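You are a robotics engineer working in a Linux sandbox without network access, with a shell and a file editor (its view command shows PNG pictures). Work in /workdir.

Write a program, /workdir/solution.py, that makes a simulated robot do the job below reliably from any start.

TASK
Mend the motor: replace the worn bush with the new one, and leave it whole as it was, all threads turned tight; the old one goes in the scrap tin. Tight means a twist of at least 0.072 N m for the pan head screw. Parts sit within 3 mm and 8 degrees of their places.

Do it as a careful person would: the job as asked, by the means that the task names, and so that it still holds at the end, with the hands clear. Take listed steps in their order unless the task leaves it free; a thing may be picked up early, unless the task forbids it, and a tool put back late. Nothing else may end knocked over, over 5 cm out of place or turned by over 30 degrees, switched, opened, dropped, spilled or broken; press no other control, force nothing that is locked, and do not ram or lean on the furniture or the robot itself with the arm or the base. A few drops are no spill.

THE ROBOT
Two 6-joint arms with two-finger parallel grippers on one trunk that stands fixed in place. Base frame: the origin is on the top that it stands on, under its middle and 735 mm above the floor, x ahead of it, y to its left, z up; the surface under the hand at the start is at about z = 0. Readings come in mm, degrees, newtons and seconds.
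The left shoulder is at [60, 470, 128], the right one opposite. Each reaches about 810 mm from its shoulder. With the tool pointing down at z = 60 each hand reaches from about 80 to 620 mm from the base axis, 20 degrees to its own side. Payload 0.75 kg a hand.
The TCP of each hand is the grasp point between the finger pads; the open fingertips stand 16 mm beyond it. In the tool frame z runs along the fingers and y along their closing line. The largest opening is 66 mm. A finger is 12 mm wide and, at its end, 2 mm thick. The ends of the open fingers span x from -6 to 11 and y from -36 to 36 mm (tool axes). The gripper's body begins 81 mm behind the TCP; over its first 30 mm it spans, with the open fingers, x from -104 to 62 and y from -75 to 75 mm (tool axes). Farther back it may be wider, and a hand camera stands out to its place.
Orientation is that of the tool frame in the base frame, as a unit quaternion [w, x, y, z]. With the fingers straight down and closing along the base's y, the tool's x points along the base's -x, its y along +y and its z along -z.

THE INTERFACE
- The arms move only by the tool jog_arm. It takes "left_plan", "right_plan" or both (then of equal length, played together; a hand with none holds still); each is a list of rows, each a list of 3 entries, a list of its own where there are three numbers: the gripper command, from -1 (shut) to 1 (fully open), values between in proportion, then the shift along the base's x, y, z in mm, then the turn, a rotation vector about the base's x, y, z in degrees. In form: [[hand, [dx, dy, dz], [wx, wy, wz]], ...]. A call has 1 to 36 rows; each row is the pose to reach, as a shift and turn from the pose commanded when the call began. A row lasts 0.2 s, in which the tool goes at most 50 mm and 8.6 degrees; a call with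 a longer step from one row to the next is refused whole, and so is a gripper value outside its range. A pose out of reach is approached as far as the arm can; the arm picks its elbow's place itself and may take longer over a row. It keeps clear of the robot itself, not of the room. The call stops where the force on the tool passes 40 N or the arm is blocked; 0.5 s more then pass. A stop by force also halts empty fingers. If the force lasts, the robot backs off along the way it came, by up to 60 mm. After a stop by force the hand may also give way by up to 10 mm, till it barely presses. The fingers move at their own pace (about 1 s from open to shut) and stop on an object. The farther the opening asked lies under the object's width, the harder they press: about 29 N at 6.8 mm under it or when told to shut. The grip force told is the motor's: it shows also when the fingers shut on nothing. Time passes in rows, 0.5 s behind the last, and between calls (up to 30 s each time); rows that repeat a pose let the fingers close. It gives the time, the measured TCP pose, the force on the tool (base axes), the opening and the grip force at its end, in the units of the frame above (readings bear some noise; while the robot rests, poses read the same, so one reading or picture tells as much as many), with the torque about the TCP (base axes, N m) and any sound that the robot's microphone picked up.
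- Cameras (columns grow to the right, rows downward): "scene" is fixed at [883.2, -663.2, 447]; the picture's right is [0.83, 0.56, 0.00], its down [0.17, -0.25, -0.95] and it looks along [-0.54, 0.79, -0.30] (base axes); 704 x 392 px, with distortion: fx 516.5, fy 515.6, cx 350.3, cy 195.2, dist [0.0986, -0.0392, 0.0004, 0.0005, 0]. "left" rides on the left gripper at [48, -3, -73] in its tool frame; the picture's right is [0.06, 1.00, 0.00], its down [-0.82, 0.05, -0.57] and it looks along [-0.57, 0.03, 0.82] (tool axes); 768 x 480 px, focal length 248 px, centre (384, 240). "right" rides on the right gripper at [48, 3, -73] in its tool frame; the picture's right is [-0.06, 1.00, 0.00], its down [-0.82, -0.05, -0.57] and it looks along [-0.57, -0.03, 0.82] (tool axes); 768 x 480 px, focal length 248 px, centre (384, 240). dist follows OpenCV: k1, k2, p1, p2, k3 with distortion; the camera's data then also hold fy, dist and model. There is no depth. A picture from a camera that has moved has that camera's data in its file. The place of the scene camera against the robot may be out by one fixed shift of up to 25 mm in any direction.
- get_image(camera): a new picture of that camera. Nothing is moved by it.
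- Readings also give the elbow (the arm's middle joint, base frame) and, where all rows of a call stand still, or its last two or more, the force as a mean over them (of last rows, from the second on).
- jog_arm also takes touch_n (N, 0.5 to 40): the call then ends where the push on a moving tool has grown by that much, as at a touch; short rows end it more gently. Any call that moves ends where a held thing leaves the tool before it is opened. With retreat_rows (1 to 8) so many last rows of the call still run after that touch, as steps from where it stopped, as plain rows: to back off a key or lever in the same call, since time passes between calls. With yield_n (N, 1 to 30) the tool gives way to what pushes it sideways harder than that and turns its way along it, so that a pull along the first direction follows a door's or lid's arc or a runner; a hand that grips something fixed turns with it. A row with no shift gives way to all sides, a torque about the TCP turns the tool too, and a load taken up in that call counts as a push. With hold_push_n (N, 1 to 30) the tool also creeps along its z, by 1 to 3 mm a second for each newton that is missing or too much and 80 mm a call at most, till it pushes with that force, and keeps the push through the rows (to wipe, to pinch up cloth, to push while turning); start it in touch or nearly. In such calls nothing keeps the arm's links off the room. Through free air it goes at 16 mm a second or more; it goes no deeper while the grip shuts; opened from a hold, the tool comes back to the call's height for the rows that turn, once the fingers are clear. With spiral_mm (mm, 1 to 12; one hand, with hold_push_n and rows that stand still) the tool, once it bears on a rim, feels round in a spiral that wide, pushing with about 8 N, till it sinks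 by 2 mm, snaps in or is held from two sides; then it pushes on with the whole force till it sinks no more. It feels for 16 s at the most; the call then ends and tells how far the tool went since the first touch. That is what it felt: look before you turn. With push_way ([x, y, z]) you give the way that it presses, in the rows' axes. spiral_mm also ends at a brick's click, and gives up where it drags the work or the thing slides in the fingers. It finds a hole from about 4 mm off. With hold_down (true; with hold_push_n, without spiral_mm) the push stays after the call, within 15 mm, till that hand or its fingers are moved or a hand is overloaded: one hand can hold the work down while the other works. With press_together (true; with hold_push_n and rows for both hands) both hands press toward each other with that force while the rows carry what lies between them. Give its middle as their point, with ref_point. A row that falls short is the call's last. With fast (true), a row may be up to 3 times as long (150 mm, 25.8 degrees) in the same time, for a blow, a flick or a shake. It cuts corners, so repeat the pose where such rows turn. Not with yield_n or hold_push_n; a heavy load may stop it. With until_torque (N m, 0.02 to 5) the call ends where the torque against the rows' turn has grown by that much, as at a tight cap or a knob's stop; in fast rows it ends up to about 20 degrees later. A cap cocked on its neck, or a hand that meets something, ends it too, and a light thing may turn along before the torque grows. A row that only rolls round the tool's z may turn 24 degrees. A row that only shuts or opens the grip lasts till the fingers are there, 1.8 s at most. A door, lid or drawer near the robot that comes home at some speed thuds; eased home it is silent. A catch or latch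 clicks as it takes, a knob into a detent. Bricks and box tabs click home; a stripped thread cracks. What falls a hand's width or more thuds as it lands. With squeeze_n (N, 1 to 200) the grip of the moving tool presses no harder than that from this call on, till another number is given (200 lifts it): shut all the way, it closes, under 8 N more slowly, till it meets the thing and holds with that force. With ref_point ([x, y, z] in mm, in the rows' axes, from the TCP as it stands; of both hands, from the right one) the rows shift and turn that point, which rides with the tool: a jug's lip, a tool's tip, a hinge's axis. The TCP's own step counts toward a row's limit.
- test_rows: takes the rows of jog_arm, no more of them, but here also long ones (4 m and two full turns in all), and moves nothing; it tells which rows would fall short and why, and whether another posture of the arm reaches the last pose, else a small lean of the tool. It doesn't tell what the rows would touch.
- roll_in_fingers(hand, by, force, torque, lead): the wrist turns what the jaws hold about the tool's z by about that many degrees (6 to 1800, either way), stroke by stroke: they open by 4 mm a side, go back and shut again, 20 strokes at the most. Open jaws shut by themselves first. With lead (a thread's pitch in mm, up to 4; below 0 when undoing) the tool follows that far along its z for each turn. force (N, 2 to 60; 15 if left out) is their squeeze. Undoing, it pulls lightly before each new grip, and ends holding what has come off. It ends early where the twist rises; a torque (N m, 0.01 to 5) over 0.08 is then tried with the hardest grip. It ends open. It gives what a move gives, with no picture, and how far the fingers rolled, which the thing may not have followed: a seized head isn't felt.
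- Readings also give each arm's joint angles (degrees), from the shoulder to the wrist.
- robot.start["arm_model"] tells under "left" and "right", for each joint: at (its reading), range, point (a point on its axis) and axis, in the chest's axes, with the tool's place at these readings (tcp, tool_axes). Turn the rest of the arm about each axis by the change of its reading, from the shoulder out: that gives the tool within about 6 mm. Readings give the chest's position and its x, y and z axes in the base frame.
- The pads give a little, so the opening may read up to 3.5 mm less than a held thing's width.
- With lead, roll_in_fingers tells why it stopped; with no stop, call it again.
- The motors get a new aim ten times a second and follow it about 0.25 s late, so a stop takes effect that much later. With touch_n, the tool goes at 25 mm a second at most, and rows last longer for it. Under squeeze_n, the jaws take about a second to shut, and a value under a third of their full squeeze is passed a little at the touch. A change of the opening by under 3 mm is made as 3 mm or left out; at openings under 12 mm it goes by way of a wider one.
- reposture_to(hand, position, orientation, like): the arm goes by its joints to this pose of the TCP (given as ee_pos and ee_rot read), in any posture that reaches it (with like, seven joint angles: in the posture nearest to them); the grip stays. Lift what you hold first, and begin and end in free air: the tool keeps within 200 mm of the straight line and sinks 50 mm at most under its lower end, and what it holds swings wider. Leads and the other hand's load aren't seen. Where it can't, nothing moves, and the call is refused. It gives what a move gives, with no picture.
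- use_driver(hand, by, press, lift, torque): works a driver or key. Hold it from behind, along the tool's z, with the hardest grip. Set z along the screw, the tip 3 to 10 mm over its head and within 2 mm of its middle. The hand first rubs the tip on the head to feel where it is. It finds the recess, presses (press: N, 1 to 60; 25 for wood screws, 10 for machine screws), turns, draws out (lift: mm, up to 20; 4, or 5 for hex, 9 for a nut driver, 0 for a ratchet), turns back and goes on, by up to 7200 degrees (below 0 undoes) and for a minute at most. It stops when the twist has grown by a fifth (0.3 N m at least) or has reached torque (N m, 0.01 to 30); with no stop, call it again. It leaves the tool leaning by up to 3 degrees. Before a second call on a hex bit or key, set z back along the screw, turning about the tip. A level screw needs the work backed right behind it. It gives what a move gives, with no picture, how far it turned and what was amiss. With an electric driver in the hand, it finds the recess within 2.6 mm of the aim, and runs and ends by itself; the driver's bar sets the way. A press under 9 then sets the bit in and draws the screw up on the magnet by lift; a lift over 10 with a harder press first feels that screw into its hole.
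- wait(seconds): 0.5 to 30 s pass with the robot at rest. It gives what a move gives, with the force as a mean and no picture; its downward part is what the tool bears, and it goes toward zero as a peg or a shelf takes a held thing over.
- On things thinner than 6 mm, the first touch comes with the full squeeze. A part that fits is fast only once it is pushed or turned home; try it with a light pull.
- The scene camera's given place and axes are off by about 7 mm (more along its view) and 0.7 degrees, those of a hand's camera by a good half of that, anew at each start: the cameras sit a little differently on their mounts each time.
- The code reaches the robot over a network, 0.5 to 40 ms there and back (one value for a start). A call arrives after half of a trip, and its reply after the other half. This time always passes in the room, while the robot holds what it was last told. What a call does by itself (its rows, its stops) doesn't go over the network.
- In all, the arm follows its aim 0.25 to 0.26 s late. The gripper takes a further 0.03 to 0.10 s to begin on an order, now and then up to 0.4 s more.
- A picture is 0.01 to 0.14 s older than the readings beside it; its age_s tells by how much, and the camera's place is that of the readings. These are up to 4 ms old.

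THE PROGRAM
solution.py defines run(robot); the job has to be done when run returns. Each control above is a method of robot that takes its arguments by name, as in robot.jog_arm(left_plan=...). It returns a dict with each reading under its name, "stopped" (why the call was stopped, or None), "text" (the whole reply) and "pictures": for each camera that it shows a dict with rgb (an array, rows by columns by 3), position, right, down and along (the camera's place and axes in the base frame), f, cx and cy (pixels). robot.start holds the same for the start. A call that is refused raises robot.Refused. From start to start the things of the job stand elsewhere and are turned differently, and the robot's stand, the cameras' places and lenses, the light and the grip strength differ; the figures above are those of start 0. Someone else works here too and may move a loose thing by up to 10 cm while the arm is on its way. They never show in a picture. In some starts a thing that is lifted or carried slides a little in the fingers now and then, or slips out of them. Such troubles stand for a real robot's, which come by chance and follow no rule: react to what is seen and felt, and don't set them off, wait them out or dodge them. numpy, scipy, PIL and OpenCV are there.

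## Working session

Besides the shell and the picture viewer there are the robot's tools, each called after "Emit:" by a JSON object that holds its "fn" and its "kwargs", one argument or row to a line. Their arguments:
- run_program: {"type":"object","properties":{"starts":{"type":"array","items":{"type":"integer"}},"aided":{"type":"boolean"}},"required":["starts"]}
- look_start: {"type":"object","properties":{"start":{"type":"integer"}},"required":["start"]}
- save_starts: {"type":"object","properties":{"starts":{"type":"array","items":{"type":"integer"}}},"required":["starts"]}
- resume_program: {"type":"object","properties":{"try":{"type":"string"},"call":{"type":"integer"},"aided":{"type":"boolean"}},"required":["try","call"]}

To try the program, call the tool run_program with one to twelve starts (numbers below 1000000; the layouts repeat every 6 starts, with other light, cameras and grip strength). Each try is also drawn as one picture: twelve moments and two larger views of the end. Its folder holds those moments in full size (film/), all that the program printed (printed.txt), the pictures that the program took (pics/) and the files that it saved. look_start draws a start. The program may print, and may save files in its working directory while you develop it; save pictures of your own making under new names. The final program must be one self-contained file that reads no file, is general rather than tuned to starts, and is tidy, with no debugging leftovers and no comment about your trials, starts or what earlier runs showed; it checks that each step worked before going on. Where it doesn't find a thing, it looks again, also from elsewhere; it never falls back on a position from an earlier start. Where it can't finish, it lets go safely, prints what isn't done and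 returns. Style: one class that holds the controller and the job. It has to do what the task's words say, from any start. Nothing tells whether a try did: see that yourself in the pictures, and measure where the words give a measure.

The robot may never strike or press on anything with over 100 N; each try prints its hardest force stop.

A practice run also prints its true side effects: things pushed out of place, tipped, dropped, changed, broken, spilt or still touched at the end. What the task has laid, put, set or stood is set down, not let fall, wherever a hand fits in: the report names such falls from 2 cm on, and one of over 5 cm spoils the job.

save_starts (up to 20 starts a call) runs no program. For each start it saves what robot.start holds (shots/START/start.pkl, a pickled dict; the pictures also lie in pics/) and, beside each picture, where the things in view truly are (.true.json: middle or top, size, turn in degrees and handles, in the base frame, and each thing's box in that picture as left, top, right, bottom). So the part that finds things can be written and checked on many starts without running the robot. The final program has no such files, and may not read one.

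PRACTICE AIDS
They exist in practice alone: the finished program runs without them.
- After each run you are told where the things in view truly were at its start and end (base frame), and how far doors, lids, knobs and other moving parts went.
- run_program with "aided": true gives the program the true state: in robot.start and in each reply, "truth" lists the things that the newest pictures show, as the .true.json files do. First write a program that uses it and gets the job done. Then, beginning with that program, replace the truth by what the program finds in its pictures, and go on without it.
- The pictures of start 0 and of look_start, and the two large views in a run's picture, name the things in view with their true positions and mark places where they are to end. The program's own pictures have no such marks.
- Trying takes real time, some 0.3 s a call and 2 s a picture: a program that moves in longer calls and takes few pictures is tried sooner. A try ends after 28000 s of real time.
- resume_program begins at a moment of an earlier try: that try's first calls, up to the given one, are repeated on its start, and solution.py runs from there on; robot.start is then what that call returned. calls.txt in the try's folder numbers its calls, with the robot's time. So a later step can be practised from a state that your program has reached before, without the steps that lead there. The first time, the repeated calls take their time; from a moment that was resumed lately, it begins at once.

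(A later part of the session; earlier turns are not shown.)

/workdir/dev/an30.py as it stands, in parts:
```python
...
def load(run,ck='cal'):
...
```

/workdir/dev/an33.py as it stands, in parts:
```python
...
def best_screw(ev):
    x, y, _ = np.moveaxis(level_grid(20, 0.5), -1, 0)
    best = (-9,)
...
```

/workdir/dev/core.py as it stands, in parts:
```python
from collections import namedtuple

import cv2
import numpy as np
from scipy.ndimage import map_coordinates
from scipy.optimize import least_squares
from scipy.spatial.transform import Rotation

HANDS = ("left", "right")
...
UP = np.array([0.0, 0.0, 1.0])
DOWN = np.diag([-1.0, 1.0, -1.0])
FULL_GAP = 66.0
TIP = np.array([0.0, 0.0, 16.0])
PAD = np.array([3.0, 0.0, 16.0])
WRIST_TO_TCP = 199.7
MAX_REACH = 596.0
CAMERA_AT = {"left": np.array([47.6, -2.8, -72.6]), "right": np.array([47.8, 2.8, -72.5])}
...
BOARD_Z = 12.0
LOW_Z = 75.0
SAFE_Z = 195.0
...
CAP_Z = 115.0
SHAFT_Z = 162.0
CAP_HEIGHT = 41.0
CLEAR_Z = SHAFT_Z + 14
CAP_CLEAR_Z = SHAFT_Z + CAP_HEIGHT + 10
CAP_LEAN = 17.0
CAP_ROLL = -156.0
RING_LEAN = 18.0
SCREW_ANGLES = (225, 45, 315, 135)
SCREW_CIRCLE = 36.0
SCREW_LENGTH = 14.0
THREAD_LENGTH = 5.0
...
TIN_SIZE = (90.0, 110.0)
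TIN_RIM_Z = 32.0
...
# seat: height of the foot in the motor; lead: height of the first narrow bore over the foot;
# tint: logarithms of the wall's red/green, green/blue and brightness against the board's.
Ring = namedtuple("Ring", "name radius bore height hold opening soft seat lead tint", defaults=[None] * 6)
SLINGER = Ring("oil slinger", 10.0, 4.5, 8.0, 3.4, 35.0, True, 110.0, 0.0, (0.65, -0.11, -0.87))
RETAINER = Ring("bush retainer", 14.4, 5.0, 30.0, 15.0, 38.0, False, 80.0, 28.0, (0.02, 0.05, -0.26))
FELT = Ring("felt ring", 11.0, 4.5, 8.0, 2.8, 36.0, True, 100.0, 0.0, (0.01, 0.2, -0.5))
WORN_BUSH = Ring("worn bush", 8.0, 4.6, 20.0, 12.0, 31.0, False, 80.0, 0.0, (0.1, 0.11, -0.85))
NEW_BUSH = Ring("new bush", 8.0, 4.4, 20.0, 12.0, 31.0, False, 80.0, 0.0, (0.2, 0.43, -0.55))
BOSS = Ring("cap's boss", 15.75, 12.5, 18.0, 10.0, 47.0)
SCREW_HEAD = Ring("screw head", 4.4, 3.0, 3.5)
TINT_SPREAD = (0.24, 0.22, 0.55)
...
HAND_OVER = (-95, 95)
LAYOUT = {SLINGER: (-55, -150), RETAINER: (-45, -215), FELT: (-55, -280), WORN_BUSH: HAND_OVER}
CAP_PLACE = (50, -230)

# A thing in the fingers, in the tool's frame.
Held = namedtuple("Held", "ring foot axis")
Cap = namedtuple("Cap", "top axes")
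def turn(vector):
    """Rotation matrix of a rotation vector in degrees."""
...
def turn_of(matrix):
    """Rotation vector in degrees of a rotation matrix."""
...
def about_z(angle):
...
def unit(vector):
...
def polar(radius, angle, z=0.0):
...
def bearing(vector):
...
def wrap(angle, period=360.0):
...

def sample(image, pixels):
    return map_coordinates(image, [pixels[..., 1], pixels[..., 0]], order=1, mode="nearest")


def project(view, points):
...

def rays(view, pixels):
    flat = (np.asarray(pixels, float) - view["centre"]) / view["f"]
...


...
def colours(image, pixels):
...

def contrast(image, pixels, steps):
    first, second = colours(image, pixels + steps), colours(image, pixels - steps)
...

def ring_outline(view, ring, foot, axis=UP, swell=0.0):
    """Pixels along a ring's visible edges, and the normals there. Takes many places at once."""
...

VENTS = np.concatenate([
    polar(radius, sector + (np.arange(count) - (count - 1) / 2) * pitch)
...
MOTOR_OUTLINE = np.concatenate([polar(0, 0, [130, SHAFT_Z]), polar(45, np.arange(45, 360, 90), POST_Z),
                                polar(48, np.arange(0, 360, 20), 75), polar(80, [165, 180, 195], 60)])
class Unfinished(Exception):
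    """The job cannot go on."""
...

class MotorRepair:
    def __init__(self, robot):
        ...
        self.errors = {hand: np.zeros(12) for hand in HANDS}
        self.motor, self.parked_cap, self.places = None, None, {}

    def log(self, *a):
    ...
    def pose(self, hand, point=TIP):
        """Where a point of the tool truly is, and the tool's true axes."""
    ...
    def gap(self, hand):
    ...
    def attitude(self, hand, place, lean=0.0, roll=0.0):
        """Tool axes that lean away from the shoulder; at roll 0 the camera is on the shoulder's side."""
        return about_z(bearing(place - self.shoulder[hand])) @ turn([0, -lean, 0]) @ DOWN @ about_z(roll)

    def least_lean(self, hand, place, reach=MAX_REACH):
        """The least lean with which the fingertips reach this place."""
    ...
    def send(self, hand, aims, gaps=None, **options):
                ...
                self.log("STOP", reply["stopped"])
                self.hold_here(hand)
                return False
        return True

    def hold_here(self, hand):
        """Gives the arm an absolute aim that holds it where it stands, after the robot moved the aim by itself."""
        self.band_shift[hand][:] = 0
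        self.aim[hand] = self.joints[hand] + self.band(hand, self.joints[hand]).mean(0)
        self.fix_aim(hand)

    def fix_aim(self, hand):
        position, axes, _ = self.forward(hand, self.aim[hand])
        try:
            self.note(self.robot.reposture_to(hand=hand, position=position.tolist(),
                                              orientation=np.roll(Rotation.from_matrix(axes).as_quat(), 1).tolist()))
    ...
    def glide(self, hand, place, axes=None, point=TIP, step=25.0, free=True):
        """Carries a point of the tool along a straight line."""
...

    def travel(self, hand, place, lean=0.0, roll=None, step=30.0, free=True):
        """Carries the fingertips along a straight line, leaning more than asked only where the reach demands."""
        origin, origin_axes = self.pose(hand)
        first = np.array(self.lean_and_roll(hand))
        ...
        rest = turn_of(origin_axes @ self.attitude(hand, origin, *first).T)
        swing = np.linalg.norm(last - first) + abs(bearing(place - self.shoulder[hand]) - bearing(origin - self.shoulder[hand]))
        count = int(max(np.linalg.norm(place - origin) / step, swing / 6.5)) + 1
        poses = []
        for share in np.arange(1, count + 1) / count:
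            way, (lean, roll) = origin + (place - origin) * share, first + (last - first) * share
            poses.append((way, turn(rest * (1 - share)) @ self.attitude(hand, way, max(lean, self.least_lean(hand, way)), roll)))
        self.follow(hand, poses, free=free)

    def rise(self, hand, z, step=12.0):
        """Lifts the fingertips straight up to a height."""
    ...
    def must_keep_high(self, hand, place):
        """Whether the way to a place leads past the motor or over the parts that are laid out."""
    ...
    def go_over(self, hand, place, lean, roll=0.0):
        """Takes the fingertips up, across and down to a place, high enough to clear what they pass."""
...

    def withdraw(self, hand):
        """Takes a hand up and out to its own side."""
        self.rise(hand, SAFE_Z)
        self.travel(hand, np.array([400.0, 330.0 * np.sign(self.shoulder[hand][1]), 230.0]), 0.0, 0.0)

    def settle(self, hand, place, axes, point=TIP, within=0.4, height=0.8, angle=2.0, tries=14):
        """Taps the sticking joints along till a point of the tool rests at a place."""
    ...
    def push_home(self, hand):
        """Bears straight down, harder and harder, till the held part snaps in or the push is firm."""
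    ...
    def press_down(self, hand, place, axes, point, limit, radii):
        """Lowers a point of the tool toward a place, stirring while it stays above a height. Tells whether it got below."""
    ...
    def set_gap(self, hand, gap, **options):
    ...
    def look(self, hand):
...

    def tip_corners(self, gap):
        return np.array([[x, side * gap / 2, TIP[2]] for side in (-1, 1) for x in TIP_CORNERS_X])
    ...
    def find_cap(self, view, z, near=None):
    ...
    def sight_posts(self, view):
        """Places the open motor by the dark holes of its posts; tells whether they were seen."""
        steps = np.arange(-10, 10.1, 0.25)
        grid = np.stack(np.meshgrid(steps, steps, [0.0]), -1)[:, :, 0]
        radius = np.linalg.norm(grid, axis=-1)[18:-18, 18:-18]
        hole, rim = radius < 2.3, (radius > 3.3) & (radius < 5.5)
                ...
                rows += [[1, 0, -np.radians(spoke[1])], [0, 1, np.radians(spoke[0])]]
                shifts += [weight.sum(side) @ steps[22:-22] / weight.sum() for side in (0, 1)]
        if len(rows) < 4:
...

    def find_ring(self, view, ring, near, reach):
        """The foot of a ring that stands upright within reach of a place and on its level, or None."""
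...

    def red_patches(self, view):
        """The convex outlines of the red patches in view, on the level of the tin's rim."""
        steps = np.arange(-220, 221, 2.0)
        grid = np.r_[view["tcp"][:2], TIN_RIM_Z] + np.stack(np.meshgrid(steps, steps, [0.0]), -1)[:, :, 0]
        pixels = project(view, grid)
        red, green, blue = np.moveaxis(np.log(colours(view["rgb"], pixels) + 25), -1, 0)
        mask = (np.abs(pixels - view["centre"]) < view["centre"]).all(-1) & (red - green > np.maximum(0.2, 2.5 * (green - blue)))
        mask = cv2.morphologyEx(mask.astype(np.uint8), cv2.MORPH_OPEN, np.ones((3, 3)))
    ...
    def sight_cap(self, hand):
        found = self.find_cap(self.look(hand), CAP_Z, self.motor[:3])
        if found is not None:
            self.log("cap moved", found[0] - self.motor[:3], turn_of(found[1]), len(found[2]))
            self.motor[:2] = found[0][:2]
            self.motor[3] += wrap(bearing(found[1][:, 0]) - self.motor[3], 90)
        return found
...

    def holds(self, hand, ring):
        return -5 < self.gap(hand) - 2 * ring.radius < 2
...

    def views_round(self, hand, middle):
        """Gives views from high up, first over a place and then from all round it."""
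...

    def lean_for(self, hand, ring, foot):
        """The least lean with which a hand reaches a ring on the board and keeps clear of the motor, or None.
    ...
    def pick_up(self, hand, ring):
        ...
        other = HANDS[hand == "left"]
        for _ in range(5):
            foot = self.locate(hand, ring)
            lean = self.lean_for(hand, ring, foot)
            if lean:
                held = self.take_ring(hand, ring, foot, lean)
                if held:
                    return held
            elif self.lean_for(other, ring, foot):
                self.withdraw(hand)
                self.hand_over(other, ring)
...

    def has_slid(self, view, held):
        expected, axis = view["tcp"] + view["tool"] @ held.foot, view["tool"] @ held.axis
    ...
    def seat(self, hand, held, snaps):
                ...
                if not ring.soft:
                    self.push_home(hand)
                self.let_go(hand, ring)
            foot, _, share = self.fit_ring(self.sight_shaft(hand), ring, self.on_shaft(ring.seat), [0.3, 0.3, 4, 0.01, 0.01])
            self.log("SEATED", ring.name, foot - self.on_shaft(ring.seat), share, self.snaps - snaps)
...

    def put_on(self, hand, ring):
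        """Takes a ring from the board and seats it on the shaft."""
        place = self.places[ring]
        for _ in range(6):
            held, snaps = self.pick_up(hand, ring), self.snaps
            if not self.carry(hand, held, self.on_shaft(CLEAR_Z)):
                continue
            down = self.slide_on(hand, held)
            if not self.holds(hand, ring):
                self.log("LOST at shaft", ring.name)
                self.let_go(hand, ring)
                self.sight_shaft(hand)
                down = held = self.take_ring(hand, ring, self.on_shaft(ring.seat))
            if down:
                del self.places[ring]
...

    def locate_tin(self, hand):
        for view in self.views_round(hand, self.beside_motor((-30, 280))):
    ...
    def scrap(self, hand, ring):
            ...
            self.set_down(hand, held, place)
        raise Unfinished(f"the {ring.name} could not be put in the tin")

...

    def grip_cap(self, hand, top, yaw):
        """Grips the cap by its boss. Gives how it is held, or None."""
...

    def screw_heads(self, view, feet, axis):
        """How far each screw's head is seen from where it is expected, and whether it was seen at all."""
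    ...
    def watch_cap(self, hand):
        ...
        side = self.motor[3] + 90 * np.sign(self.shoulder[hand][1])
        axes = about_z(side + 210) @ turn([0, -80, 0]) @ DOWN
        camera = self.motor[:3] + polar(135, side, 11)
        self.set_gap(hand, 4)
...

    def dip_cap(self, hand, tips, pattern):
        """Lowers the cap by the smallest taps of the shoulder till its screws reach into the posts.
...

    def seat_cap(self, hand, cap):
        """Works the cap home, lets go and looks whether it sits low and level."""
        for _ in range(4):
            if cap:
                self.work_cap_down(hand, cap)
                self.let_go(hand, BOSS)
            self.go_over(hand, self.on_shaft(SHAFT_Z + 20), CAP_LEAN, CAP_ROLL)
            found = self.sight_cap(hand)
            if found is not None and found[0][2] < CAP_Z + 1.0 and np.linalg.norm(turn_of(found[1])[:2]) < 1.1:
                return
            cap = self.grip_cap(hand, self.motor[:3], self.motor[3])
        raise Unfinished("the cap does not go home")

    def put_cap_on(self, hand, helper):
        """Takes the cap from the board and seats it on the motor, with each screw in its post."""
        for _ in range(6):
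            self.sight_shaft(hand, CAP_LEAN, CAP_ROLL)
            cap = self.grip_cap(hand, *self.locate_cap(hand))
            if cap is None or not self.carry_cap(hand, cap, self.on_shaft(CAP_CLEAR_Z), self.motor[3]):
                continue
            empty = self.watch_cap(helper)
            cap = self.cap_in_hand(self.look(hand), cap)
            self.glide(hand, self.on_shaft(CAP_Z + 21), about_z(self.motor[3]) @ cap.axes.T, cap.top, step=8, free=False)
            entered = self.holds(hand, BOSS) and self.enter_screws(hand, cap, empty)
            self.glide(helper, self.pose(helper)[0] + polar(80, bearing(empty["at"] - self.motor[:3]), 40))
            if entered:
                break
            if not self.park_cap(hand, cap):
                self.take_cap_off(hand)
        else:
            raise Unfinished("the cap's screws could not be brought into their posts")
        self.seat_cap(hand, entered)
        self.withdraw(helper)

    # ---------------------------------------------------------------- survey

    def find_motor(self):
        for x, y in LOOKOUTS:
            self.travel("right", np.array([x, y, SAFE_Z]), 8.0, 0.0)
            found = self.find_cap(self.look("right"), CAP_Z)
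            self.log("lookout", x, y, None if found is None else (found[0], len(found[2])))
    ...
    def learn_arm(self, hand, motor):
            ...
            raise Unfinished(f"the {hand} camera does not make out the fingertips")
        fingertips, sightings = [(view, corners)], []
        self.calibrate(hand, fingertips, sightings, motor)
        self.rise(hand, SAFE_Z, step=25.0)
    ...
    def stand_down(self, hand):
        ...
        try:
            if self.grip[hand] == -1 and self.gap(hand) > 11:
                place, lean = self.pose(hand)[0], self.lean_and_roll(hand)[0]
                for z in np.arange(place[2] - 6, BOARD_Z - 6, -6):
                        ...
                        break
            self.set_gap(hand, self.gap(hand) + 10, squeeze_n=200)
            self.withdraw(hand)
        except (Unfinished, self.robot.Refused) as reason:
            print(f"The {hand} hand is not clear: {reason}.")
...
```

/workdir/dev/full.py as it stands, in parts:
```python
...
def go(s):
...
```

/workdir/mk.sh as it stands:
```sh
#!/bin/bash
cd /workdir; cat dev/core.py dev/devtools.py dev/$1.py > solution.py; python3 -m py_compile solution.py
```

View /tmp/a.png

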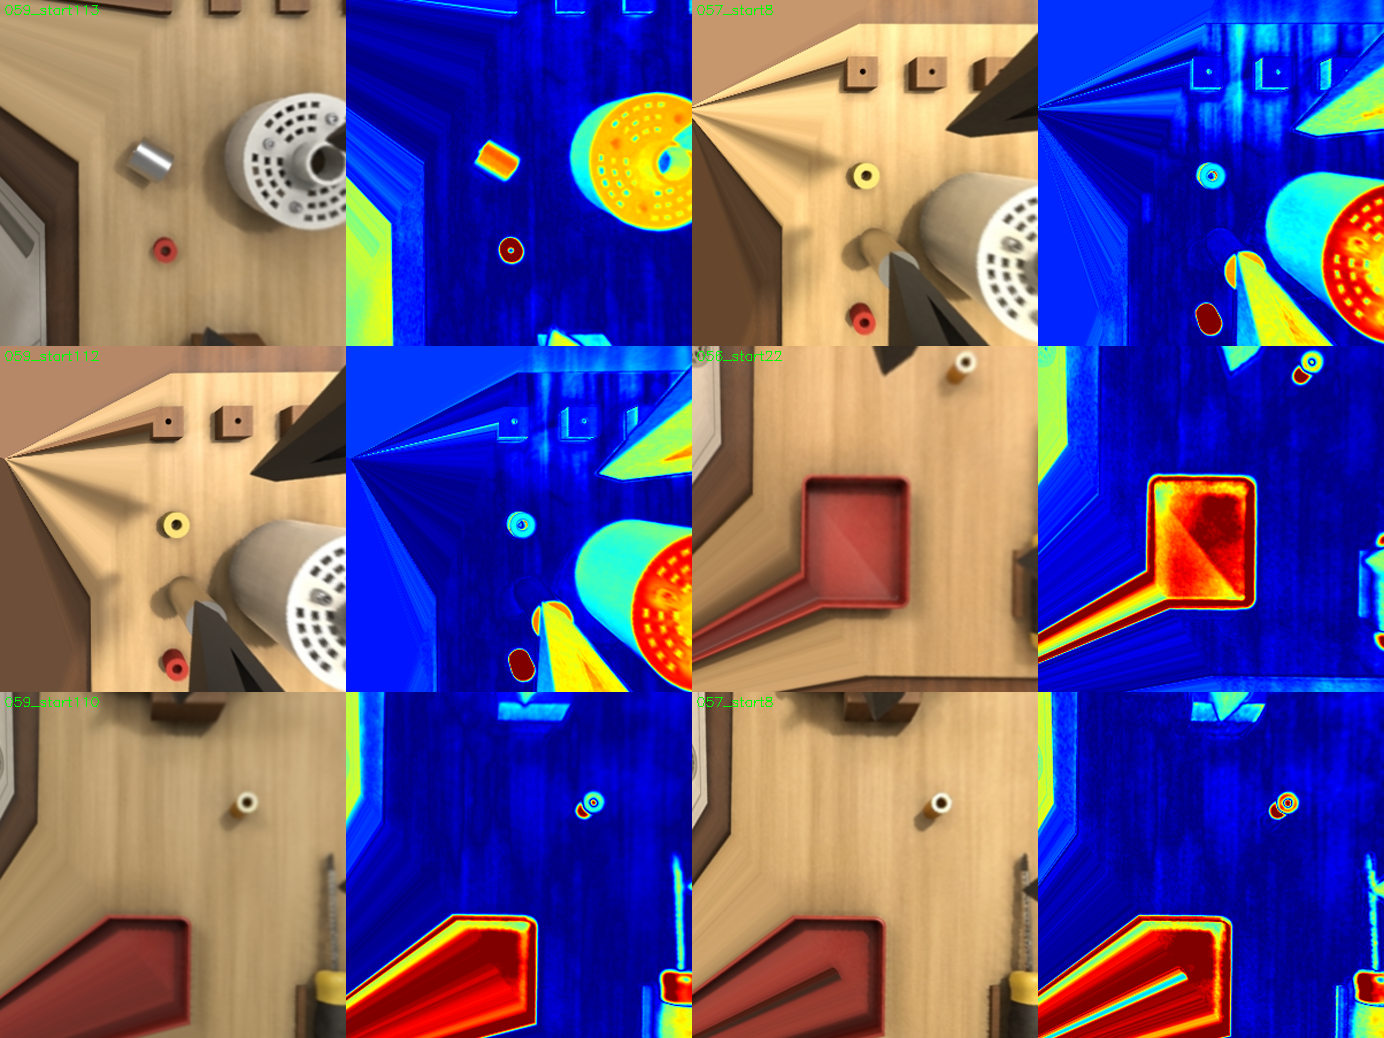

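```bash
cd /workdir && cp dev/core.py dev/core_v8b.py && cat > /tmp/ed1.py <<'E'
import re
s=open('dev/core.py').read()
def rep(a,b,n=1):
    global s
    assert s.count(a)==n,(s.count(a),a)
    s=s.replace(a,b)
def between(a,b,new):
    global s
    i=s.index(a); j=s.index(b,i)
    s=s[:i]+new+s[j:]
rep('''from collections import namedtuple

import cv2
import numpy as np
from scipy.ndimage import map_coordinates
''','''from collections import namedtuple
from contextlib import suppress
from itertools import cycle

import cv2
import numpy as np
from scipy.ndimage import map_coordinates, percentile_filter
''')
rep('''PAD = np.array([3.0, 0.0, 16.0])
''','''PAD = np.array([3.0, 0.0, 16.0])
CORNER = np.array([8.5, 0.0, 16.0])
''')
rep('''# tint: logarithms of the wall's red/green, green/blue and brightness against the board's.
Ring = namedtuple("Ring", "name radius bore height hold opening soft seat lead tint", defaults=[None] * 6)
''','''# tint: logarithms of the wall's red/green, green/blue and brightness against the board's;
# mouth: the bore at the foot, if the two ends differ.
Ring = namedtuple("Ring", "name radius bore height hold opening soft seat lead tint mouth", defaults=[None] * 7)
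''')
rep('(0.02, 0.05, -0.26))','(0.02, 0.05, -0.26), 12.5)')
rep('SCREW_HEAD = Ring("screw head", 4.4, 3.0, 3.5)','SCREW_HEAD = Ring("screw head", 4.4, 3.0, 3.5, 0.0, 17.0)')
rep('''LAYOUT = {SLINGER: (-55, -150), RETAINER: (-45, -215), FELT: (-55, -280), WORN_BUSH: HAND_OVER}
CAP_PLACE = (50, -230)
''','''LAYOUT = {BOSS: (70, -260), SLINGER: (-55, -150), RETAINER: (-45, -215), FELT: (-55, -280),
          WORN_BUSH: HAND_OVER, NEW_BUSH: HAND_OVER}
# Each hand's free place for turning a fallen thing, and the way along which the tool has room to slant there.
STAGE = {"right": (120, -145), "left": (0, 190)}
STAGE_HEADING = -6.0
''')
rep('''def sample(image, pixels):''','''def leaning(heading, lean, roll=0.0):
    """Tool axes that lean toward a heading; at roll 0 the camera is behind the fingers."""
    return about_z(heading) @ turn([0, -lean, 0]) @ DOWN @ about_z(roll)


def level_grid(reach, step):
    steps = np.arange(-reach, reach + step / 2, step)
    return np.stack(np.meshgrid(steps, steps, [0.0]), -1)[:, :, 0]


def sample(image, pixels):''')
rep('''def contrast(image, pixels, steps):''','''def tones(view, points):
    """Logarithms of the colours seen at points."""
    return np.log(colours(view["rgb"], project(view, points)) + 25)


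def hue(tone):
    return tone - tone.mean(-1, keepdims=True)


def contrast(image, pixels, steps):''')
rep('''VENTS = np.concatenate([''','''def outline_score(image, view, ring, feet, axis=UP):
    """How well a ring's outline lies on the picture's edges, for each of many places."""
    pixels, normals = ring_outline(view, ring, feet, axis)
    step, level = contrast(image, pixels, 1.5 * normals)
    return np.sqrt(np.clip(step / level, 0, 0.4)).mean(1)


def match_screw(view, points, evidence):
    """Lays a screw's shape over evidence (-1 to 1) that was sampled every half millimetre on a level grid.
    Gives the best score, the place of the head on the grid's level and the way from the tip to the head."""
    (along, across), best = np.moveaxis(points[1, 0] * 0 + level_grid(20, 0.5), -1, 0)[:2], (-np.inf,)
    ways = unit([points[0, 1] - points[0, 0], points[1, 0] - points[0, 0]])
    for cos, sin, _ in polar(1, np.arange(0, 360, 4)):
        back, side = -along * cos - across * sin, np.abs(across * cos - along * sin)
        shape = np.uint8((back > -2.4) & (back < 16) & (side < np.where(back < 2.4, 4.3, 2.1)))
        band = cv2.dilate(shape, np.ones((11, 11))) - cv2.dilate(shape, np.ones((3, 3)))
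        score = (cv2.filter2D(np.float32(evidence), -1, np.float32(shape))
                 - cv2.filter2D(np.float32(evidence > 0), -1, np.float32(band)) / 2) / shape.sum()
        best = max(best, (score.max(), np.unravel_index(score.argmax(), score.shape), (cos, sin) @ ways), key=lambda entry: entry[0])
    score, cell, axis = best
    return score, points[cell], axis


VENTS = np.concatenate([''')
rep('np.moveaxis(points[1, 0] * 0 + level_grid(20, 0.5), -1, 0)','np.moveaxis(level_grid(20, 0.5), -1, 0)')
rep('''class MotorRepair:''','''class Slipped(Unfinished):
    """A thing has left the fingers."""


class MotorRepair:''')
rep('''        self.motor, self.parked_cap, self.places = None, None, {}
''','''        self.load = {hand: None for hand in HANDS}
        self.motor, self.places, self.wood = None, {}, {}
''')
rep('''        return about_z(bearing(place - self.shoulder[hand])) @ turn([0, -lean, 0]) @ DOWN @ about_z(roll)
''','''        return leaning(bearing(place - self.shoulder[hand]), lean, roll)
''')
rep('''                self.hold_here(hand)
                return False
        return True
''','''                self.hold_here(hand)
            self.check_loads(hand if "left the tool" in (reply["stopped"] or "") else None)
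            if reply["stopped"]:
                return False
        return True

    def check_loads(self, emptied):
        """If a hand has lost its load, takes it clear with the fingers nearly shut and breaks off what is being done."""
        for hand, ring in self.load.items():
            if ring and (hand == emptied or not self.holds(hand, ring)):
                self.log("SLIPPED", ring.name, self.pose(hand)[0], self.gap(hand))
                self.let_go(hand, self.gap(hand) + 7)
                raise Slipped(f"the {ring.name} slipped out of the fingers")
''')
rep('''    def travel(self, hand, place, lean=0.0, roll=None, step=30.0, free=True):
        """Carries the fingertips along a straight line, leaning more than asked only where the reach demands."""''','''    def travel(self, hand, place, lean=0.0, roll=None, step=30.0, free=True):
        """Carries the fingertips along a straight line, leaning more than asked only where the reach demands.
        Without a roll, the tool also keeps its sideways slant."""''')
rep('''            poses.append((way, turn(rest * (1 - share)) @ self.attitude(hand, way, max(lean, self.least_lean(hand, way)), roll)))
''','''            poses.append((way, turn(rest * (1 - share * straighten)) @ self.attitude(hand, way, max(lean, self.least_lean(hand, way)), roll)))
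''')
rep('''        poses = []
        for share in np.arange(1, count + 1) / count:
            way, (lean''','''        poses, straighten = [], roll is not None
        for share in np.arange(1, count + 1) / count:
            way, (lean''')
rep('''        swing = np.linalg.norm(last - first) + abs(''','''        swing = np.linalg.norm(np.r_[last - first, rest]) + abs(''')
rep('''    def withdraw(self, hand):
        """Takes a hand up and out to its own side."""
        self.rise(hand, SAFE_Z)
        self.travel(hand, np.array([400.0, 330.0 * np.sign(self.shoulder[hand][1]), 230.0]), 0.0, 0.0)
''','''    def poise(self, hand, place, axes):
        """Takes the fingertips well above a place, and only there slants the tool to these axes."""
        self.go_over(hand, place + 65 * UP, 12.0, bearing(self.attitude(hand, place).T @ axes[:, 0]))
        self.glide(hand, place + 45 * UP, axes)

    def resting_place(self, hand):
        return np.array([400.0, 330.0 * np.sign(self.shoulder[hand][1]), 230.0])

    def withdraw(self, hand):
        """Takes a hand up and out to its own side."""
        self.rise(hand, SAFE_Z)
        self.travel(hand, self.resting_place(hand), 0.0, 0.0)
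''')
rep('''    def tip_corners(self, gap):''','''    def look_down(self, hand, place, height):
        """Looks from straight above a place, past the open fingers."""
        self.set_gap(hand, FULL_GAP)
        tips = place + height * UP + self.attitude(hand, place, 13.0, CAP_ROLL) @ (TIP - CAMERA_AT[hand])
        self.go_over(hand, tips, 13.0, CAP_ROLL)
        return self.look(hand)

    def off_wood(self, view, tone):
        """How far tones are in hue from the board, whose hue is much the same in light and shade."""
        return np.linalg.norm(hue(tone) - self.wood[view["hand"]], axis=-1)

    def tip_corners(self, gap):''')
rep('''        steps = np.arange(-10, 10.1, 0.25)
        grid = np.stack(np.meshgrid(steps, steps, [0.0]), -1)[:, :, 0]
''','''        grid = level_grid(10, 0.25)
''')
rep('weight.sum(side) @ steps[22:-22] / weight.sum()','weight.sum(side) @ grid[0, 22:-22, 0] / weight.sum()')
between('''    def find_ring(self, view, ring, near, reach):''','''    def red_patches''','''    def is_free(self, ring, places):
        """Which of these places are not known to be taken by other parts."""
        free = np.ones(np.shape(places)[:-1], bool)
        for other, place in self.places.items():
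            if other not in (ring, SCREW_HEAD):
                free &= np.linalg.norm((places - place)[..., :2], axis=-1) > (52 if other is BOSS else other.radius) + ring.radius - 3
        return free

    def find_upright(self, view, ring, near, reach):
        """The foot of a ring that stands upright within reach of a place on the board, or None."""
        feet = near + level_grid(reach, max(1.0, reach / 75)).reshape(-1, 3)
        score = outline_score(cv2.GaussianBlur(view["rgb"], (0, 0), 1.0), view, ring, feet) * self.is_free(ring, feet)
        for _ in range(12):
            guess = feet[score.argmax()]
            foot, _, share = self.fit_ring(view, ring, guess, [3, 3, 0.01, 0.01, 0.01])
            facing = polar(ring.radius, bearing(view["at"] - foot) + np.arange(-50, 51, 10), ring.height / 2)
            wall, board = (np.median(tones(view, foot + points), 0) for points in (facing, polar(ring.radius + 25, np.arange(0, 360, 15))))
            tint = np.r_[np.diff(board - wall), np.mean(wall - board)]
            self.log("ring" if score.max() > 0.4 else "  ring", ring.name, foot, score.max(), share, tint[:2], tint[2], self.off_wood(view, board))
            if (share > (0.78 if reach < 50 else 0.65) and score.max() > 0.4 and self.off_wood(view, board) < 0.1
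                    and np.linalg.norm((tint - ring.tint) / TINT_SPREAD) < 1):
                return foot
            score[np.linalg.norm(feet - guess, axis=1) < ring.radius] = 0
        return None

    def spots(self, view, ring, near, reach):
        """Places near one on the board where a patch of about a ring's size is not wood."""
        points = near + ring.radius * UP + level_grid(reach + 30, 1.0)
        seen = (np.abs(project(view, points) - view["centre"]) < view["centre"]).all(-1)
        odd = cv2.GaussianBlur(self.off_wood(view, tones(view, points)), (0, 0), 1.0) > 0.09
        _, _, boxes, centres = cv2.connectedComponentsWithStats(np.uint8(odd | ~seen))
        sizes = boxes[:, 4] / (2 * ring.radius * ring.height)
        places = np.c_[points[0, 0, :2] + centres, np.full(len(centres), BOARD_Z)]
        return places[(sizes > 0.25) & (sizes < 3.5) & (np.abs(places - near).max(1) < reach) & self.is_free(ring, places)]

    def find_fallen(self, view, ring, near, reach):
        """Finds a ring on its side or on its head. Gives the ground under its middle and its axis, or None."""
        image, best = cv2.GaussianBlur(view["rgb"], (0, 0), 1.0), (0.0,)
        ends = [(ring, 1), (ring._replace(bore=ring.mouth), -1)] if ring.mouth else [(ring, 1)]
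        for spot in self.spots(view, ring, near, reach):
            grounds = spot + level_grid(8, 1.0).reshape(-1, 3)
            for axis in (UP, *polar(1, bearing(view["at"] - spot) + np.arange(-90, 90, 5))):
                feet = grounds if axis is UP else grounds + ring.radius * UP - ring.height / 2 * axis
                for shape, sense in ends:
                    score = outline_score(image, view, shape, feet, axis)
                    best = max(best, (score.max(), grounds[score.argmax()], sense * axis), key=lambda entry: entry[0])
        self.log("fallen", ring.name, *best)
        return best[1:] if best[0] > 0.36 and best[2][2] < 0.5 else None

    def find_ring(self, view, ring, near, reach):
        """The ground under a ring on the board and its axis from foot to top, or None."""
        foot = self.find_upright(view, ring, near, reach)
        return self.find_fallen(view, ring, near, reach) if foot is None else (foot, UP)

    def find_screw(self, view, near, reach):
        """The ground under the head of a screw that lies on the board and the way from its tip to its head, or None."""
        points = near + 3.5 * UP + level_grid(reach, 0.5)
        seen = (np.abs(project(view, points) - view["centre"]) < view["centre"]).all(-1)
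        evidence = np.clip((self.off_wood(view, tones(view, points)) - 0.1) / 0.05, -1, 1)
        score, head, axis = match_screw(view, points, np.where(seen & self.is_free(SCREW_HEAD, points), evidence, -1))
        self.log("lying screw", score, head, bearing(axis))
        return (head - 3.5 * UP, axis) if score > 0.35 else None

    def survey_cap(self, view, top, axes):
        """From a view straight down on the parked cap: the holes in which no screw hangs, and a score, the ground
        under the head and the way from tip to head for the likeliest screw that lies on the cap."""
        grid = level_grid(56, 0.5)
        points = top + grid @ axes.T
        tone = tones(view, points).mean(2)
        shade = cv2.resize(cv2.blur(percentile_filter(tone[::4, ::4], 70, 11), (5, 5)), tone.shape) - tone
        solid = np.abs(np.linalg.norm(grid, axis=-1) - 35.5) < 15
        for vent in VENTS:
            solid &= (np.abs((grid - vent) @ unit(vent)) > 3.0) | (np.abs((grid - vent) @ np.cross(UP, unit(vent))) > 3.9)
        holes = []
        for hole in polar(SCREW_CIRCLE, SCREW_ANGLES):
            apart = np.linalg.norm(grid - 1.015 * hole, axis=-1)
            core, rim, clutter = shade[apart < 2].mean(), shade[np.abs(apart - 3.7) < 0.5].mean(), np.mean(shade[np.abs(apart - 7.7) < 1.2] > 0.25)
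            self.log("hole", core, rim, clutter)
            if rim > 0.14 and core < 1.4 and clutter < 0.05:
                solid &= apart > 6.5
            else:
                holes.append(top + axes @ hole)
                solid &= apart > 3.5 if rim < 0.14 else True
        score, head, axis = match_screw(view, points, np.clip((shade - 0.19) / 0.08, -1, 1) * solid)
        head = head + (view["at"] - head) * [1, 1, 0] * SCREW_HEAD.radius / (view["at"] - head)[2]
        self.log("stray", score, head - top, bearing(axis))
        return holes, score, (head, unit(axis * [1, 1, 0]))

''')
rep('''        steps = np.arange(-220, 221, 2.0)
        grid = np.r_[view["tcp"][:2], TIN_RIM_Z] + np.stack(np.meshgrid(steps, steps, [0.0]), -1)[:, :, 0]
        pixels = project(view, grid)
        red, green, blue = np.moveaxis(np.log(colours(view["rgb"], pixels) + 25), -1, 0)
        mask = (np.abs(pixels - view["centre"]) < view["centre"]).all(-1) & (red''','''        grid = np.r_[view["tcp"][:2], TIN_RIM_Z] + level_grid(220, 2.0)
        red, green, blue = np.moveaxis(tones(view, grid), -1, 0)
        mask = in_sight(view, grid) & (red''')
rep('''        seen = (np.abs(project(view, points) - view["centre"]) < view["centre"]).all(-1)
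''','',2)
rep('np.uint8(odd | ~seen)','np.uint8(odd | ~in_sight(view, points))')
rep('np.where(seen & self.is_free(SCREW_HEAD, points), evidence, -1)','np.where(in_sight(view, points) & self.is_free(SCREW_HEAD, points), evidence, -1)')
rep('''def rays(view, pixels):''','''def in_sight(view, points):
    return (np.abs(project(view, points) - view["centre"]) < view["centre"]).all(-1)


def rays(view, pixels):''')
rep('def match_screw(view, points, evidence):','def match_screw(points, evidence):')
s=s.replace('match_screw(view, points,','match_screw(points,')
rep('''        found = self.find_cap(self.look(hand), CAP_Z, self.motor[:3])
        if found is not None:
            self.log("cap moved", found[0] - self.motor[:3], turn_of(found[1]), len(found[2]))
            self.motor[:2] = found[0][:2]
''','''        """Finds the cap on the motor. If it sits on the rim, the motor's place is taken from it."""
        found = self.find_cap(self.look(hand), CAP_Z, self.motor[:3])
        self.log("cap moved", *(() if found is None else (found[0] - self.motor[:3], turn_of(found[1]), len(found[2]))))
        if found is not None and found[0][2] < CAP_Z + 2.8:
            self.motor[:2] = found[0][:2]
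''')
between('''    def holds(self, hand, ring):''','''    def views_round''','''    def is_at_shaft(self, ring):
        return np.linalg.norm(self.places[ring][:2] - self.motor[:2]) < ring.radius + 15

    def holds(self, hand, ring):
        return -5 < self.gap(hand) - 2 * ring.radius < 2

    def grasp(self, hand, ring, place, depth, axes, point=PAD):
        """Lowers the open fingers so deep over a ring, to a place, and shuts them. Lets go again if they miss it."""
        self.set_gap(hand, ring.opening)
        self.glide(hand, place + depth * UP, axes, point, step=12)
        self.settle(hand, place + depth * UP, axes, point, within=2.0, height=4.0)
        self.glide(hand, place, axes, point, step=4, free=False)
        self.settle(hand, place, axes, point, within=1.0, height=0.9, tries=8)
        self.set_gap(hand, 0, squeeze_n=3 if ring.soft else 200)
        if self.holds(hand, ring):
            self.load[hand] = ring
        else:
            self.log("GRASP MISSED", ring.name, self.gap(hand))
            self.let_go(hand, ring.opening)
        return self.load[hand] is ring

    def grasp_upright(self, hand, ring, foot, axes):
        return self.grasp(hand, ring, foot + (ring.hold + 0.5) * UP, ring.height + 4.5 - ring.hold, axes)

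    def let_go(self, hand, gap=None):
        """Opens the fingers, lifts them clear, and notes where their load was left."""
        ring, place = self.load[hand], self.pose(hand)[0]
        if ring:
            self.load[hand], self.places[ring] = None, np.r_[place[:2], BOARD_Z]
        self.set_gap(hand, gap or ring.opening, squeeze_n=200)
        self.rise(hand, place[2] + 30)

    def bring(self, hand, point, way):
        """Carries a point of a held thing through poses."""
        for place, axes in way:
            if np.linalg.norm(place - self.pose(hand, point)[0]) > 5:
                self.glide(hand, place, axes, point, step=18)
                self.log("brought", self.pose(hand, point)[0] - place)

    def land(self, hand, place, axes, point):
        """Lowers a point of a held thing till it bears on a place, and lets go."""
        self.bring(hand, point, [(place + 12 * UP, axes)])
        self.glide(hand, place - 2.5 * UP, axes, point, step=3, free=False)
        self.log("set down", self.load[hand].name, self.pose(hand, point)[0] - place, self.reading[hand + "_ft_force"])
        self.let_go(hand)

    def draw_off(self, hand, point, axes, clear):
        """Lifts a point of a held thing up the shaft, past a height. Tells whether it got there;
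        if the thing sticks, takes it back down and lets go."""
        seat = self.pose(hand, point)[0]
        for extra in (10, 20):
            self.glide(hand, self.on_shaft(clear + extra), axes, point, step=6, free=False)
            self.log("drawn", self.pose(hand, point)[0] - self.on_shaft(clear), self.gap(hand))
            if self.pose(hand, point)[0][2] > clear:
                return True
        self.log("STUCK on shaft")
        self.glide(hand, seat, axes, point, step=6, free=False)
        self.let_go(hand)
        return False

''')
between('''    def lean_for(self, hand, ring, foot):''','''    def has_slid''','''    def lean_for(self, hand, ground, roll=0.0, least=RING_LEAN):
        """The least lean with which a hand reaches a place on the board and keeps clear of the motor, or None.
        Across the motor, where the arm comes near the leaflet, it goes only to the place for handing over."""
        across = (self.motor[1] - ground[1]) * np.sign(self.shoulder[hand][1])
        if across > 40 and np.linalg.norm(ground - self.beside_motor(HAND_OVER)) > 20:
            return None
        for lean in least + np.arange(0, 19, 6):
            x, y, z = ((self.on_shaft(-5) + MOTOR_OUTLINE - ground) @ self.attitude(hand, ground, lean, roll)).T
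            fingers = (z < 0) & (np.abs(x - 3) < 25) & (np.abs(y) < 46)
            body = (z < -97) & (x > -110) & (x < 70) & (np.abs(y) < 82)
            if lean >= self.least_lean(hand, ground, 570) and not np.any(fingers | body):
                return lean
        return None

    def grip_for(self, hand, ground, axis):
        """The lean and roll with which a hand has room to grip a thing across its axis, or None."""
        roll = wrap(bearing(ground - self.shoulder[hand]) - bearing(axis), 180)
        for roll, least in [(0.0, RING_LEAN)] if abs(axis[2]) > 0.5 else [(roll, 4.0), (wrap(roll + 180), 4.0)]:
            lean = self.lean_for(hand, ground, roll, least)
            if lean and abs(roll) < 160:
                return lean, roll
        return None

    def sight_ring(self, hand, ring, near):
        self.go_over(hand, np.r_[near[:2], LOW_Z], self.lean_for(hand, near))
        return self.find_ring(self.look(hand), ring, near, 25)

    def search_ring(self, hand, ring, middle):
        for view in self.views_round(hand, middle):
            found = self.find_ring(view, ring, np.r_[view["tcp"][:2], BOARD_Z], 150)
            if found and self.lean_for(hand, found[0]):
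                found = self.sight_ring(hand, ring, found[0])
            if found:
                return found
        raise Unfinished(f"the {ring.name} was not found on the board")

    def locate(self, hand, ring):
        """Finds a ring on the board: from close above where it was left, else from higher up and all round.
        Gives the ground under it and its axis."""
        self.set_gap(hand, FULL_GAP)
        near = self.places.get(ring)
        found = near is not None and self.lean_for(hand, near) and self.sight_ring(hand, ring, near)
        self.places[ring], axis = found or self.search_ring(hand, ring, self.beside_motor((-10, 200)) if near is None else near)
        return self.places[ring], axis

    def take_ring(self, hand, ring, foot, lean=RING_LEAN):
        """Grips a standing ring. Gives how it is held, or None."""
        if not self.grasp_upright(hand, ring, foot, self.attitude(hand, foot, lean)):
            return None
        view = self.look(hand)
        guess = foot - view["tool"][:, 1] * self.in_tool(hand, foot)[1]
        seen, _, share = self.fit_ring(view, ring, guess, [2, 2, 0.01, 0.01, 0.01])
        self.log("took", ring.name, self.in_tool(hand, guess), self.in_tool(hand, seen), share, self.gap(hand), self.reading[hand + "_gripper_force"])
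        return Held(ring, self.in_tool(hand, seen if share > 0.5 else guess) * [1, 0, 1], view["tool"].T @ UP)

    def is_staged(self, hand, ground, axis):
        along, across, _ = about_z(STAGE_HEADING).T @ (ground - self.beside_motor(STAGE[hand]))
        return -100 < along < 25 and abs(across) < 20 and (axis[2] < -0.5 or abs(wrap(bearing(-axis) - STAGE_HEADING)) < 17)

    def move_to_stage(self, hand, ring, ground, axis, short=0.0):
        """Takes a fallen thing from above and lays it on the hand's free place, its foot pointing along the heading."""
        grip = self.grip_for(hand, ground, axis)
        if grip is None:
            raise Unfinished(f"there is no room to take the fallen {ring.name}")
        self.go_over(hand, ground + 60 * UP, *grip)
        if self.grasp(hand, ring, ground + 0.25 * ring.radius * UP, 2 * ring.radius + 3, self.attitude(hand, ground, *grip)):
            place = self.beside_motor(STAGE[hand]) - polar(short, STAGE_HEADING)
            axes = leaning(STAGE_HEADING, 6, 180 * (self.pose(hand)[1][:, 0] @ axis < 0))
            self.poise(hand, place, axes)
            self.land(hand, place + 0.25 * ring.radius * UP, axes, PAD)

    def grasp_aslant(self, hand, ring, ground, axis):
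        """Grips a staged thing with the tool slanted toward its foot: half a roll of the wrist then puts the foot down."""
        axes = leaning(STAGE_HEADING if axis[2] else bearing(-axis), 48)
        self.set_gap(hand, ring.opening)
        self.poise(hand, ground, axes)
        return self.grasp(hand, ring, ground + 0.25 * (ring.radius - 4) * UP, 2 * ring.radius + 3, axes, CORNER)

    def turn_over(self, hand, ring, ground, axis):
        """Brings a fallen ring a step nearer to standing: to the free place, and there a quarter turn over."""
        if not self.is_staged(hand, ground, axis):
            self.move_to_stage(hand, ring, ground, axis)
        elif self.grasp_aslant(hand, ring, ground, axis):
            middle = self.in_tool(hand, ground + ring.radius * UP) * [1, 0, 1]
            place, axes = self.beside_motor(STAGE[hand]) + ring.height / 2 * UP, leaning(STAGE_HEADING, 36, 180)
            self.poise(hand, place, axes)
            self.land(hand, place, axes, middle)

    def take_from_shaft(self, hand, ring):
        """Draws a ring off the shaft. Gives how it is held, or None if the fingers find none there."""
        misses = 0
        for _ in range(5):
            self.set_gap(hand, ring.opening)
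            self.sight_shaft(hand)
            held = self.take_ring(hand, ring, self.on_shaft(ring.seat))
            misses += held is None
            if misses == 3 or (held and self.draw_off(hand, held.foot, None, SHAFT_Z + 5)):
                return held
        raise Unfinished(f"the {ring.name} does not come off the shaft")

    def pick_up(self, hand, ring):
        """Takes a ring from the shaft or from the board. If it has fallen over, stands it up first;
        if this hand has no room there, the other hands it over."""
        other = HANDS[hand == "left"]
        held = ring in self.places and self.is_at_shaft(ring) and self.take_from_shaft(hand, ring)
        for _ in range(10):
            if held:
                return held
            ground, axis = self.locate(hand, ring)
            grip = self.grip_for(hand, ground, axis)
            if grip and axis is UP:
                held = self.take_ring(hand, ring, ground, grip[0])
            elif grip:
                self.turn_over(hand, ring, ground, axis)
            elif self.grip_for(other, ground, axis):
                self.withdraw(hand)
                self.hand_over(other, ring)
            else:
                raise Unfinished(f"neither hand has room to take the {ring.name}")
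        raise Unfinished(f"the {ring.name} could not be gripped")

    def upright(self, hand, axis, place, roll=0.0):
        """The tool's axes over a place that put a held thing's axis upright."""
        axes = self.attitude(hand, place, 0.0, roll)
        normal = np.cross(axes @ axis, UP)
        return turn(unit(normal + 1e-12) * np.degrees(np.arcsin(np.linalg.norm(normal)))) @ axes

    def carry(self, hand, held, place):
        """Carries a ring up, across and down till its foot is at a place."""
        height = CLEAR_Z if self.must_keep_high(hand, place) else BOARD_Z + 46
        way = (np.r_[self.pose(hand, held.foot)[0][:2], height], np.r_[place[:2], height], place)
        self.bring(hand, held.foot, [(each, self.upright(hand, held.axis, each)) for each in way])

    def set_down(self, hand, held, place):
        self.carry(hand, held, place + 12 * UP)
        self.land(hand, place, self.upright(hand, held.axis, place), held.foot)

    def lay_out(self, hand, ring, shift):
        """Takes a ring to a place on the board, and sees that it stands there."""
        for _ in range(5):
            with suppress(Slipped):
                held = self.pick_up(hand, ring)
                self.set_down(hand, held, self.beside_motor(shift))
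                ground, axis = self.locate(hand, ring)
                if axis is UP and np.linalg.norm(ground - self.beside_motor(shift)) < 15:
                    return
        raise Unfinished(f"the {ring.name} could not be laid out")

    def take_off(self, hand, ring):
        self.places[ring] = self.on_shaft(BOARD_Z)
        self.lay_out(hand, ring, LAYOUT[ring])

    def hand_over(self, hand, ring):
        """Moves a ring from the hand's own side of the board to where the other hand reaches it."""
        self.lay_out(hand, ring, HAND_OVER)
        self.withdraw(hand)

    def sight_shaft(self, hand, lean=RING_LEAN, roll=0.0):
        back = unit((self.shoulder[hand] - self.motor[:3]) * [1, 1, 0])
        for short, height in ((0, 20), (15, 20), (30, 20), (0, 40), (45, 35)):
            self.go_over(hand, self.on_shaft(SHAFT_Z + height) + short * back, lean, roll)
            view = self.look(hand)
            if self.sight_posts(view):
                return view
        raise Unfinished("the open motor was not made out")

''')
rep('''                    self.push_home(hand)
                self.let_go(hand, ring)
''','''                    self.push_home(hand)
                self.let_go(hand)
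''')
between('''    def put_on(self, hand, ring):''','''    def locate_tin''','''    def put_on(self, hand, ring):
        """Takes a ring from the board and seats it on the shaft. If it won't go on, takes a new grip on the board."""
        for _ in range(6):
            with suppress(Slipped):
                held, snaps = self.pick_up(hand, ring), self.snaps
                self.carry(hand, held, self.on_shaft(CLEAR_Z))
                if self.slide_on(hand, held):
                    return self.seat(hand, held, snaps)
                self.log("AGAIN", ring.name)
                self.glide(hand, self.on_shaft(CLEAR_Z), None, held.foot, step=6, free=False)
                self.set_down(hand, held, self.beside_motor(LAYOUT[ring]))
        raise Unfinished(f"the {ring.name} does not go on the shaft")

''')
between('''        place = self.places[ring]
        for _ in range(4):
            tin =''','''        raise Unfinished(f"the {ring.name} could not be put in the tin")''','''        for _ in range(5):
            tin = self.locate_tin(hand)
            with suppress(Slipped):
                held = self.pick_up(hand, ring)
                self.carry(hand, held, tin + 40 * UP)
                self.set_down(hand, held, tin if self.tin_is_there(self.look(hand), tin) else self.beside_motor(LAYOUT[ring]))
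            if np.linalg.norm((self.places[ring] - tin)[:2]) < min(TIN_SIZE) / 2 - ring.radius:
                return self.withdraw(hand)
''')
between('''    def grip_cap(self, hand, top, yaw):''','''    def screw_heads''','''    def cap_yaw(self, hand, place, seen=None):
        """The yaw that the cap has at a place, as it swings with the arm; or the nearest one that fits the axes seen."""
        yaw = self.motor[3] + bearing(place - self.shoulder[hand]) - bearing(self.motor[:3] - self.shoulder[hand])
        return yaw if seen is None else yaw + wrap(bearing(seen[:, 0]) - yaw, 90)

    def grip_cap(self, hand, top, yaw):
        """Grips the cap by its boss. Gives how it is held, or None."""
        if not self.grasp_upright(hand, BOSS, top, leaning(bearing(top - self.shoulder[hand]) - 180 - CAP_ROLL, CAP_LEAN, 180)):
            return None
        view = self.look(hand)
        return self.cap_in_hand(view, Cap(self.in_tool(hand, top), view["tool"].T @ about_z(yaw)))

    def carry_cap(self, hand, cap, top):
        """Carries the cap over the shaft's height till its top is at a place. Gives the tool's axes there."""
        (origin, first), last = self.pose(hand, cap.top), about_z(self.cap_yaw(hand, top)) @ cap.axes.T
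        self.bring(hand, cap.top, [(np.r_[origin[:2], CAP_CLEAR_Z], first), (np.r_[top[:2], CAP_CLEAR_Z], last), (top, last)])
        return last

    def locate_cap(self, hand):
        """Finds the cap on the board: from close above where it was left, else from higher up and all round.
        Gives its top's middle and its yaw."""
        level = BOARD_Z + CAP_HEIGHT
        near = np.r_[self.places[BOSS][:2], level]
        search = self.views_round(hand, near)
        while True:
            if near is not None and np.linalg.norm(near[:2] - self.motor[:2]) > 120:
                self.set_gap(hand, BOSS.opening)
                self.go_over(hand, near + 65 * UP, CAP_LEAN, CAP_ROLL)
                found = self.find_cap(self.look(hand), level, near)
                if found is not None and abs(found[0][2] - level) < 12:
                    self.places[BOSS] = np.r_[found[0][:2], BOARD_Z]
                    return np.r_[found[0][:2], level], self.cap_yaw(hand, near, found[1])
            view = next(search, None)
            if view is None:
                raise Unfinished("the cap was not found standing on the board")
            found = self.find_cap(view, level)
            near = None if found is None else np.r_[found[0][:2], level]

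    def lift_cap(self, hand):
        """Lifts the cap off the motor, its loose screws hanging in it; if the motor hangs on, undoes them further.
        Gives how the cap is held, or None if it is not on the motor."""
        for _ in range(4):
            self.set_gap(hand, BOSS.opening)
            self.go_over(hand, self.on_shaft(SHAFT_Z + 20), CAP_LEAN, CAP_ROLL)
            found = self.sight_cap(hand) or self.sight_cap(hand)
            if found is None:
                return None
            cap = self.grip_cap(hand, found[0], self.cap_yaw(hand, self.motor[:3], found[1]))
            if cap is None:
                continue
            top, axes = self.pose(hand, cap.top)
            self.glide(hand, top + 16 * UP, axes, cap.top, step=3, free=False)
            self.log("cap lift", self.pose(hand, cap.top)[0] - top, self.reading[hand + "_ft_force"])
            if self.pose(hand, cap.top)[0][2] < top[2] + 11:
                self.glide(hand, top - UP, axes, cap.top, step=3, free=False)
                self.let_go(hand)
                for angle in SCREW_ANGLES:
                    self.spin_screw(hand, angle, -1, 500, THREAD_LENGTH - 1)
            elif self.draw_off(hand, cap.top, about_z(self.motor[3]) @ cap.axes.T, CAP_CLEAR_Z - 6):
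                return cap
        raise Unfinished("the cap does not come off")

    def stand_cap(self, hand, cap):
        top = self.beside_motor(LAYOUT[BOSS]) + CAP_HEIGHT * UP
        self.land(hand, top, self.carry_cap(hand, cap, top + 12 * UP), cap.top)

    def park_cap(self, hand):
        """Takes the cap from the motor, or from wherever it has got to, and sees that it stands on its place."""
        for _ in range(6):
            with suppress(Slipped):
                cap = self.is_at_shaft(BOSS) and self.lift_cap(hand)
                if not cap:
                    top, yaw = self.locate_cap(hand)
                    if np.linalg.norm(self.places[BOSS] - self.beside_motor(LAYOUT[BOSS])) < 18:
                        return top
                    cap = self.grip_cap(hand, top, yaw)
                if cap:
                    self.stand_cap(hand, cap)
        raise Unfinished("the cap could not be laid out")

    def take_cap_off(self, hand):
        self.places[BOSS] = self.on_shaft(BOARD_Z)
        self.park_cap(hand)

    def locate_screw(self, hand):
        """Finds a screw on the board: on the hand's free place, else all round. Gives how it lies, or None."""
        near = self.beside_motor(STAGE[hand]) - polar(35, STAGE_HEADING)
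        search = self.views_round(hand, self.beside_motor((20, -190)))
        found = self.find_screw(self.look_down(hand, near, 160), near, 75)
        while True:
            if found and self.lean_for(hand, found[0], CAP_ROLL, 13.0) == 13.0:
                found = self.find_screw(self.look_down(hand, found[0], 160), found[0], 24)
                if found:
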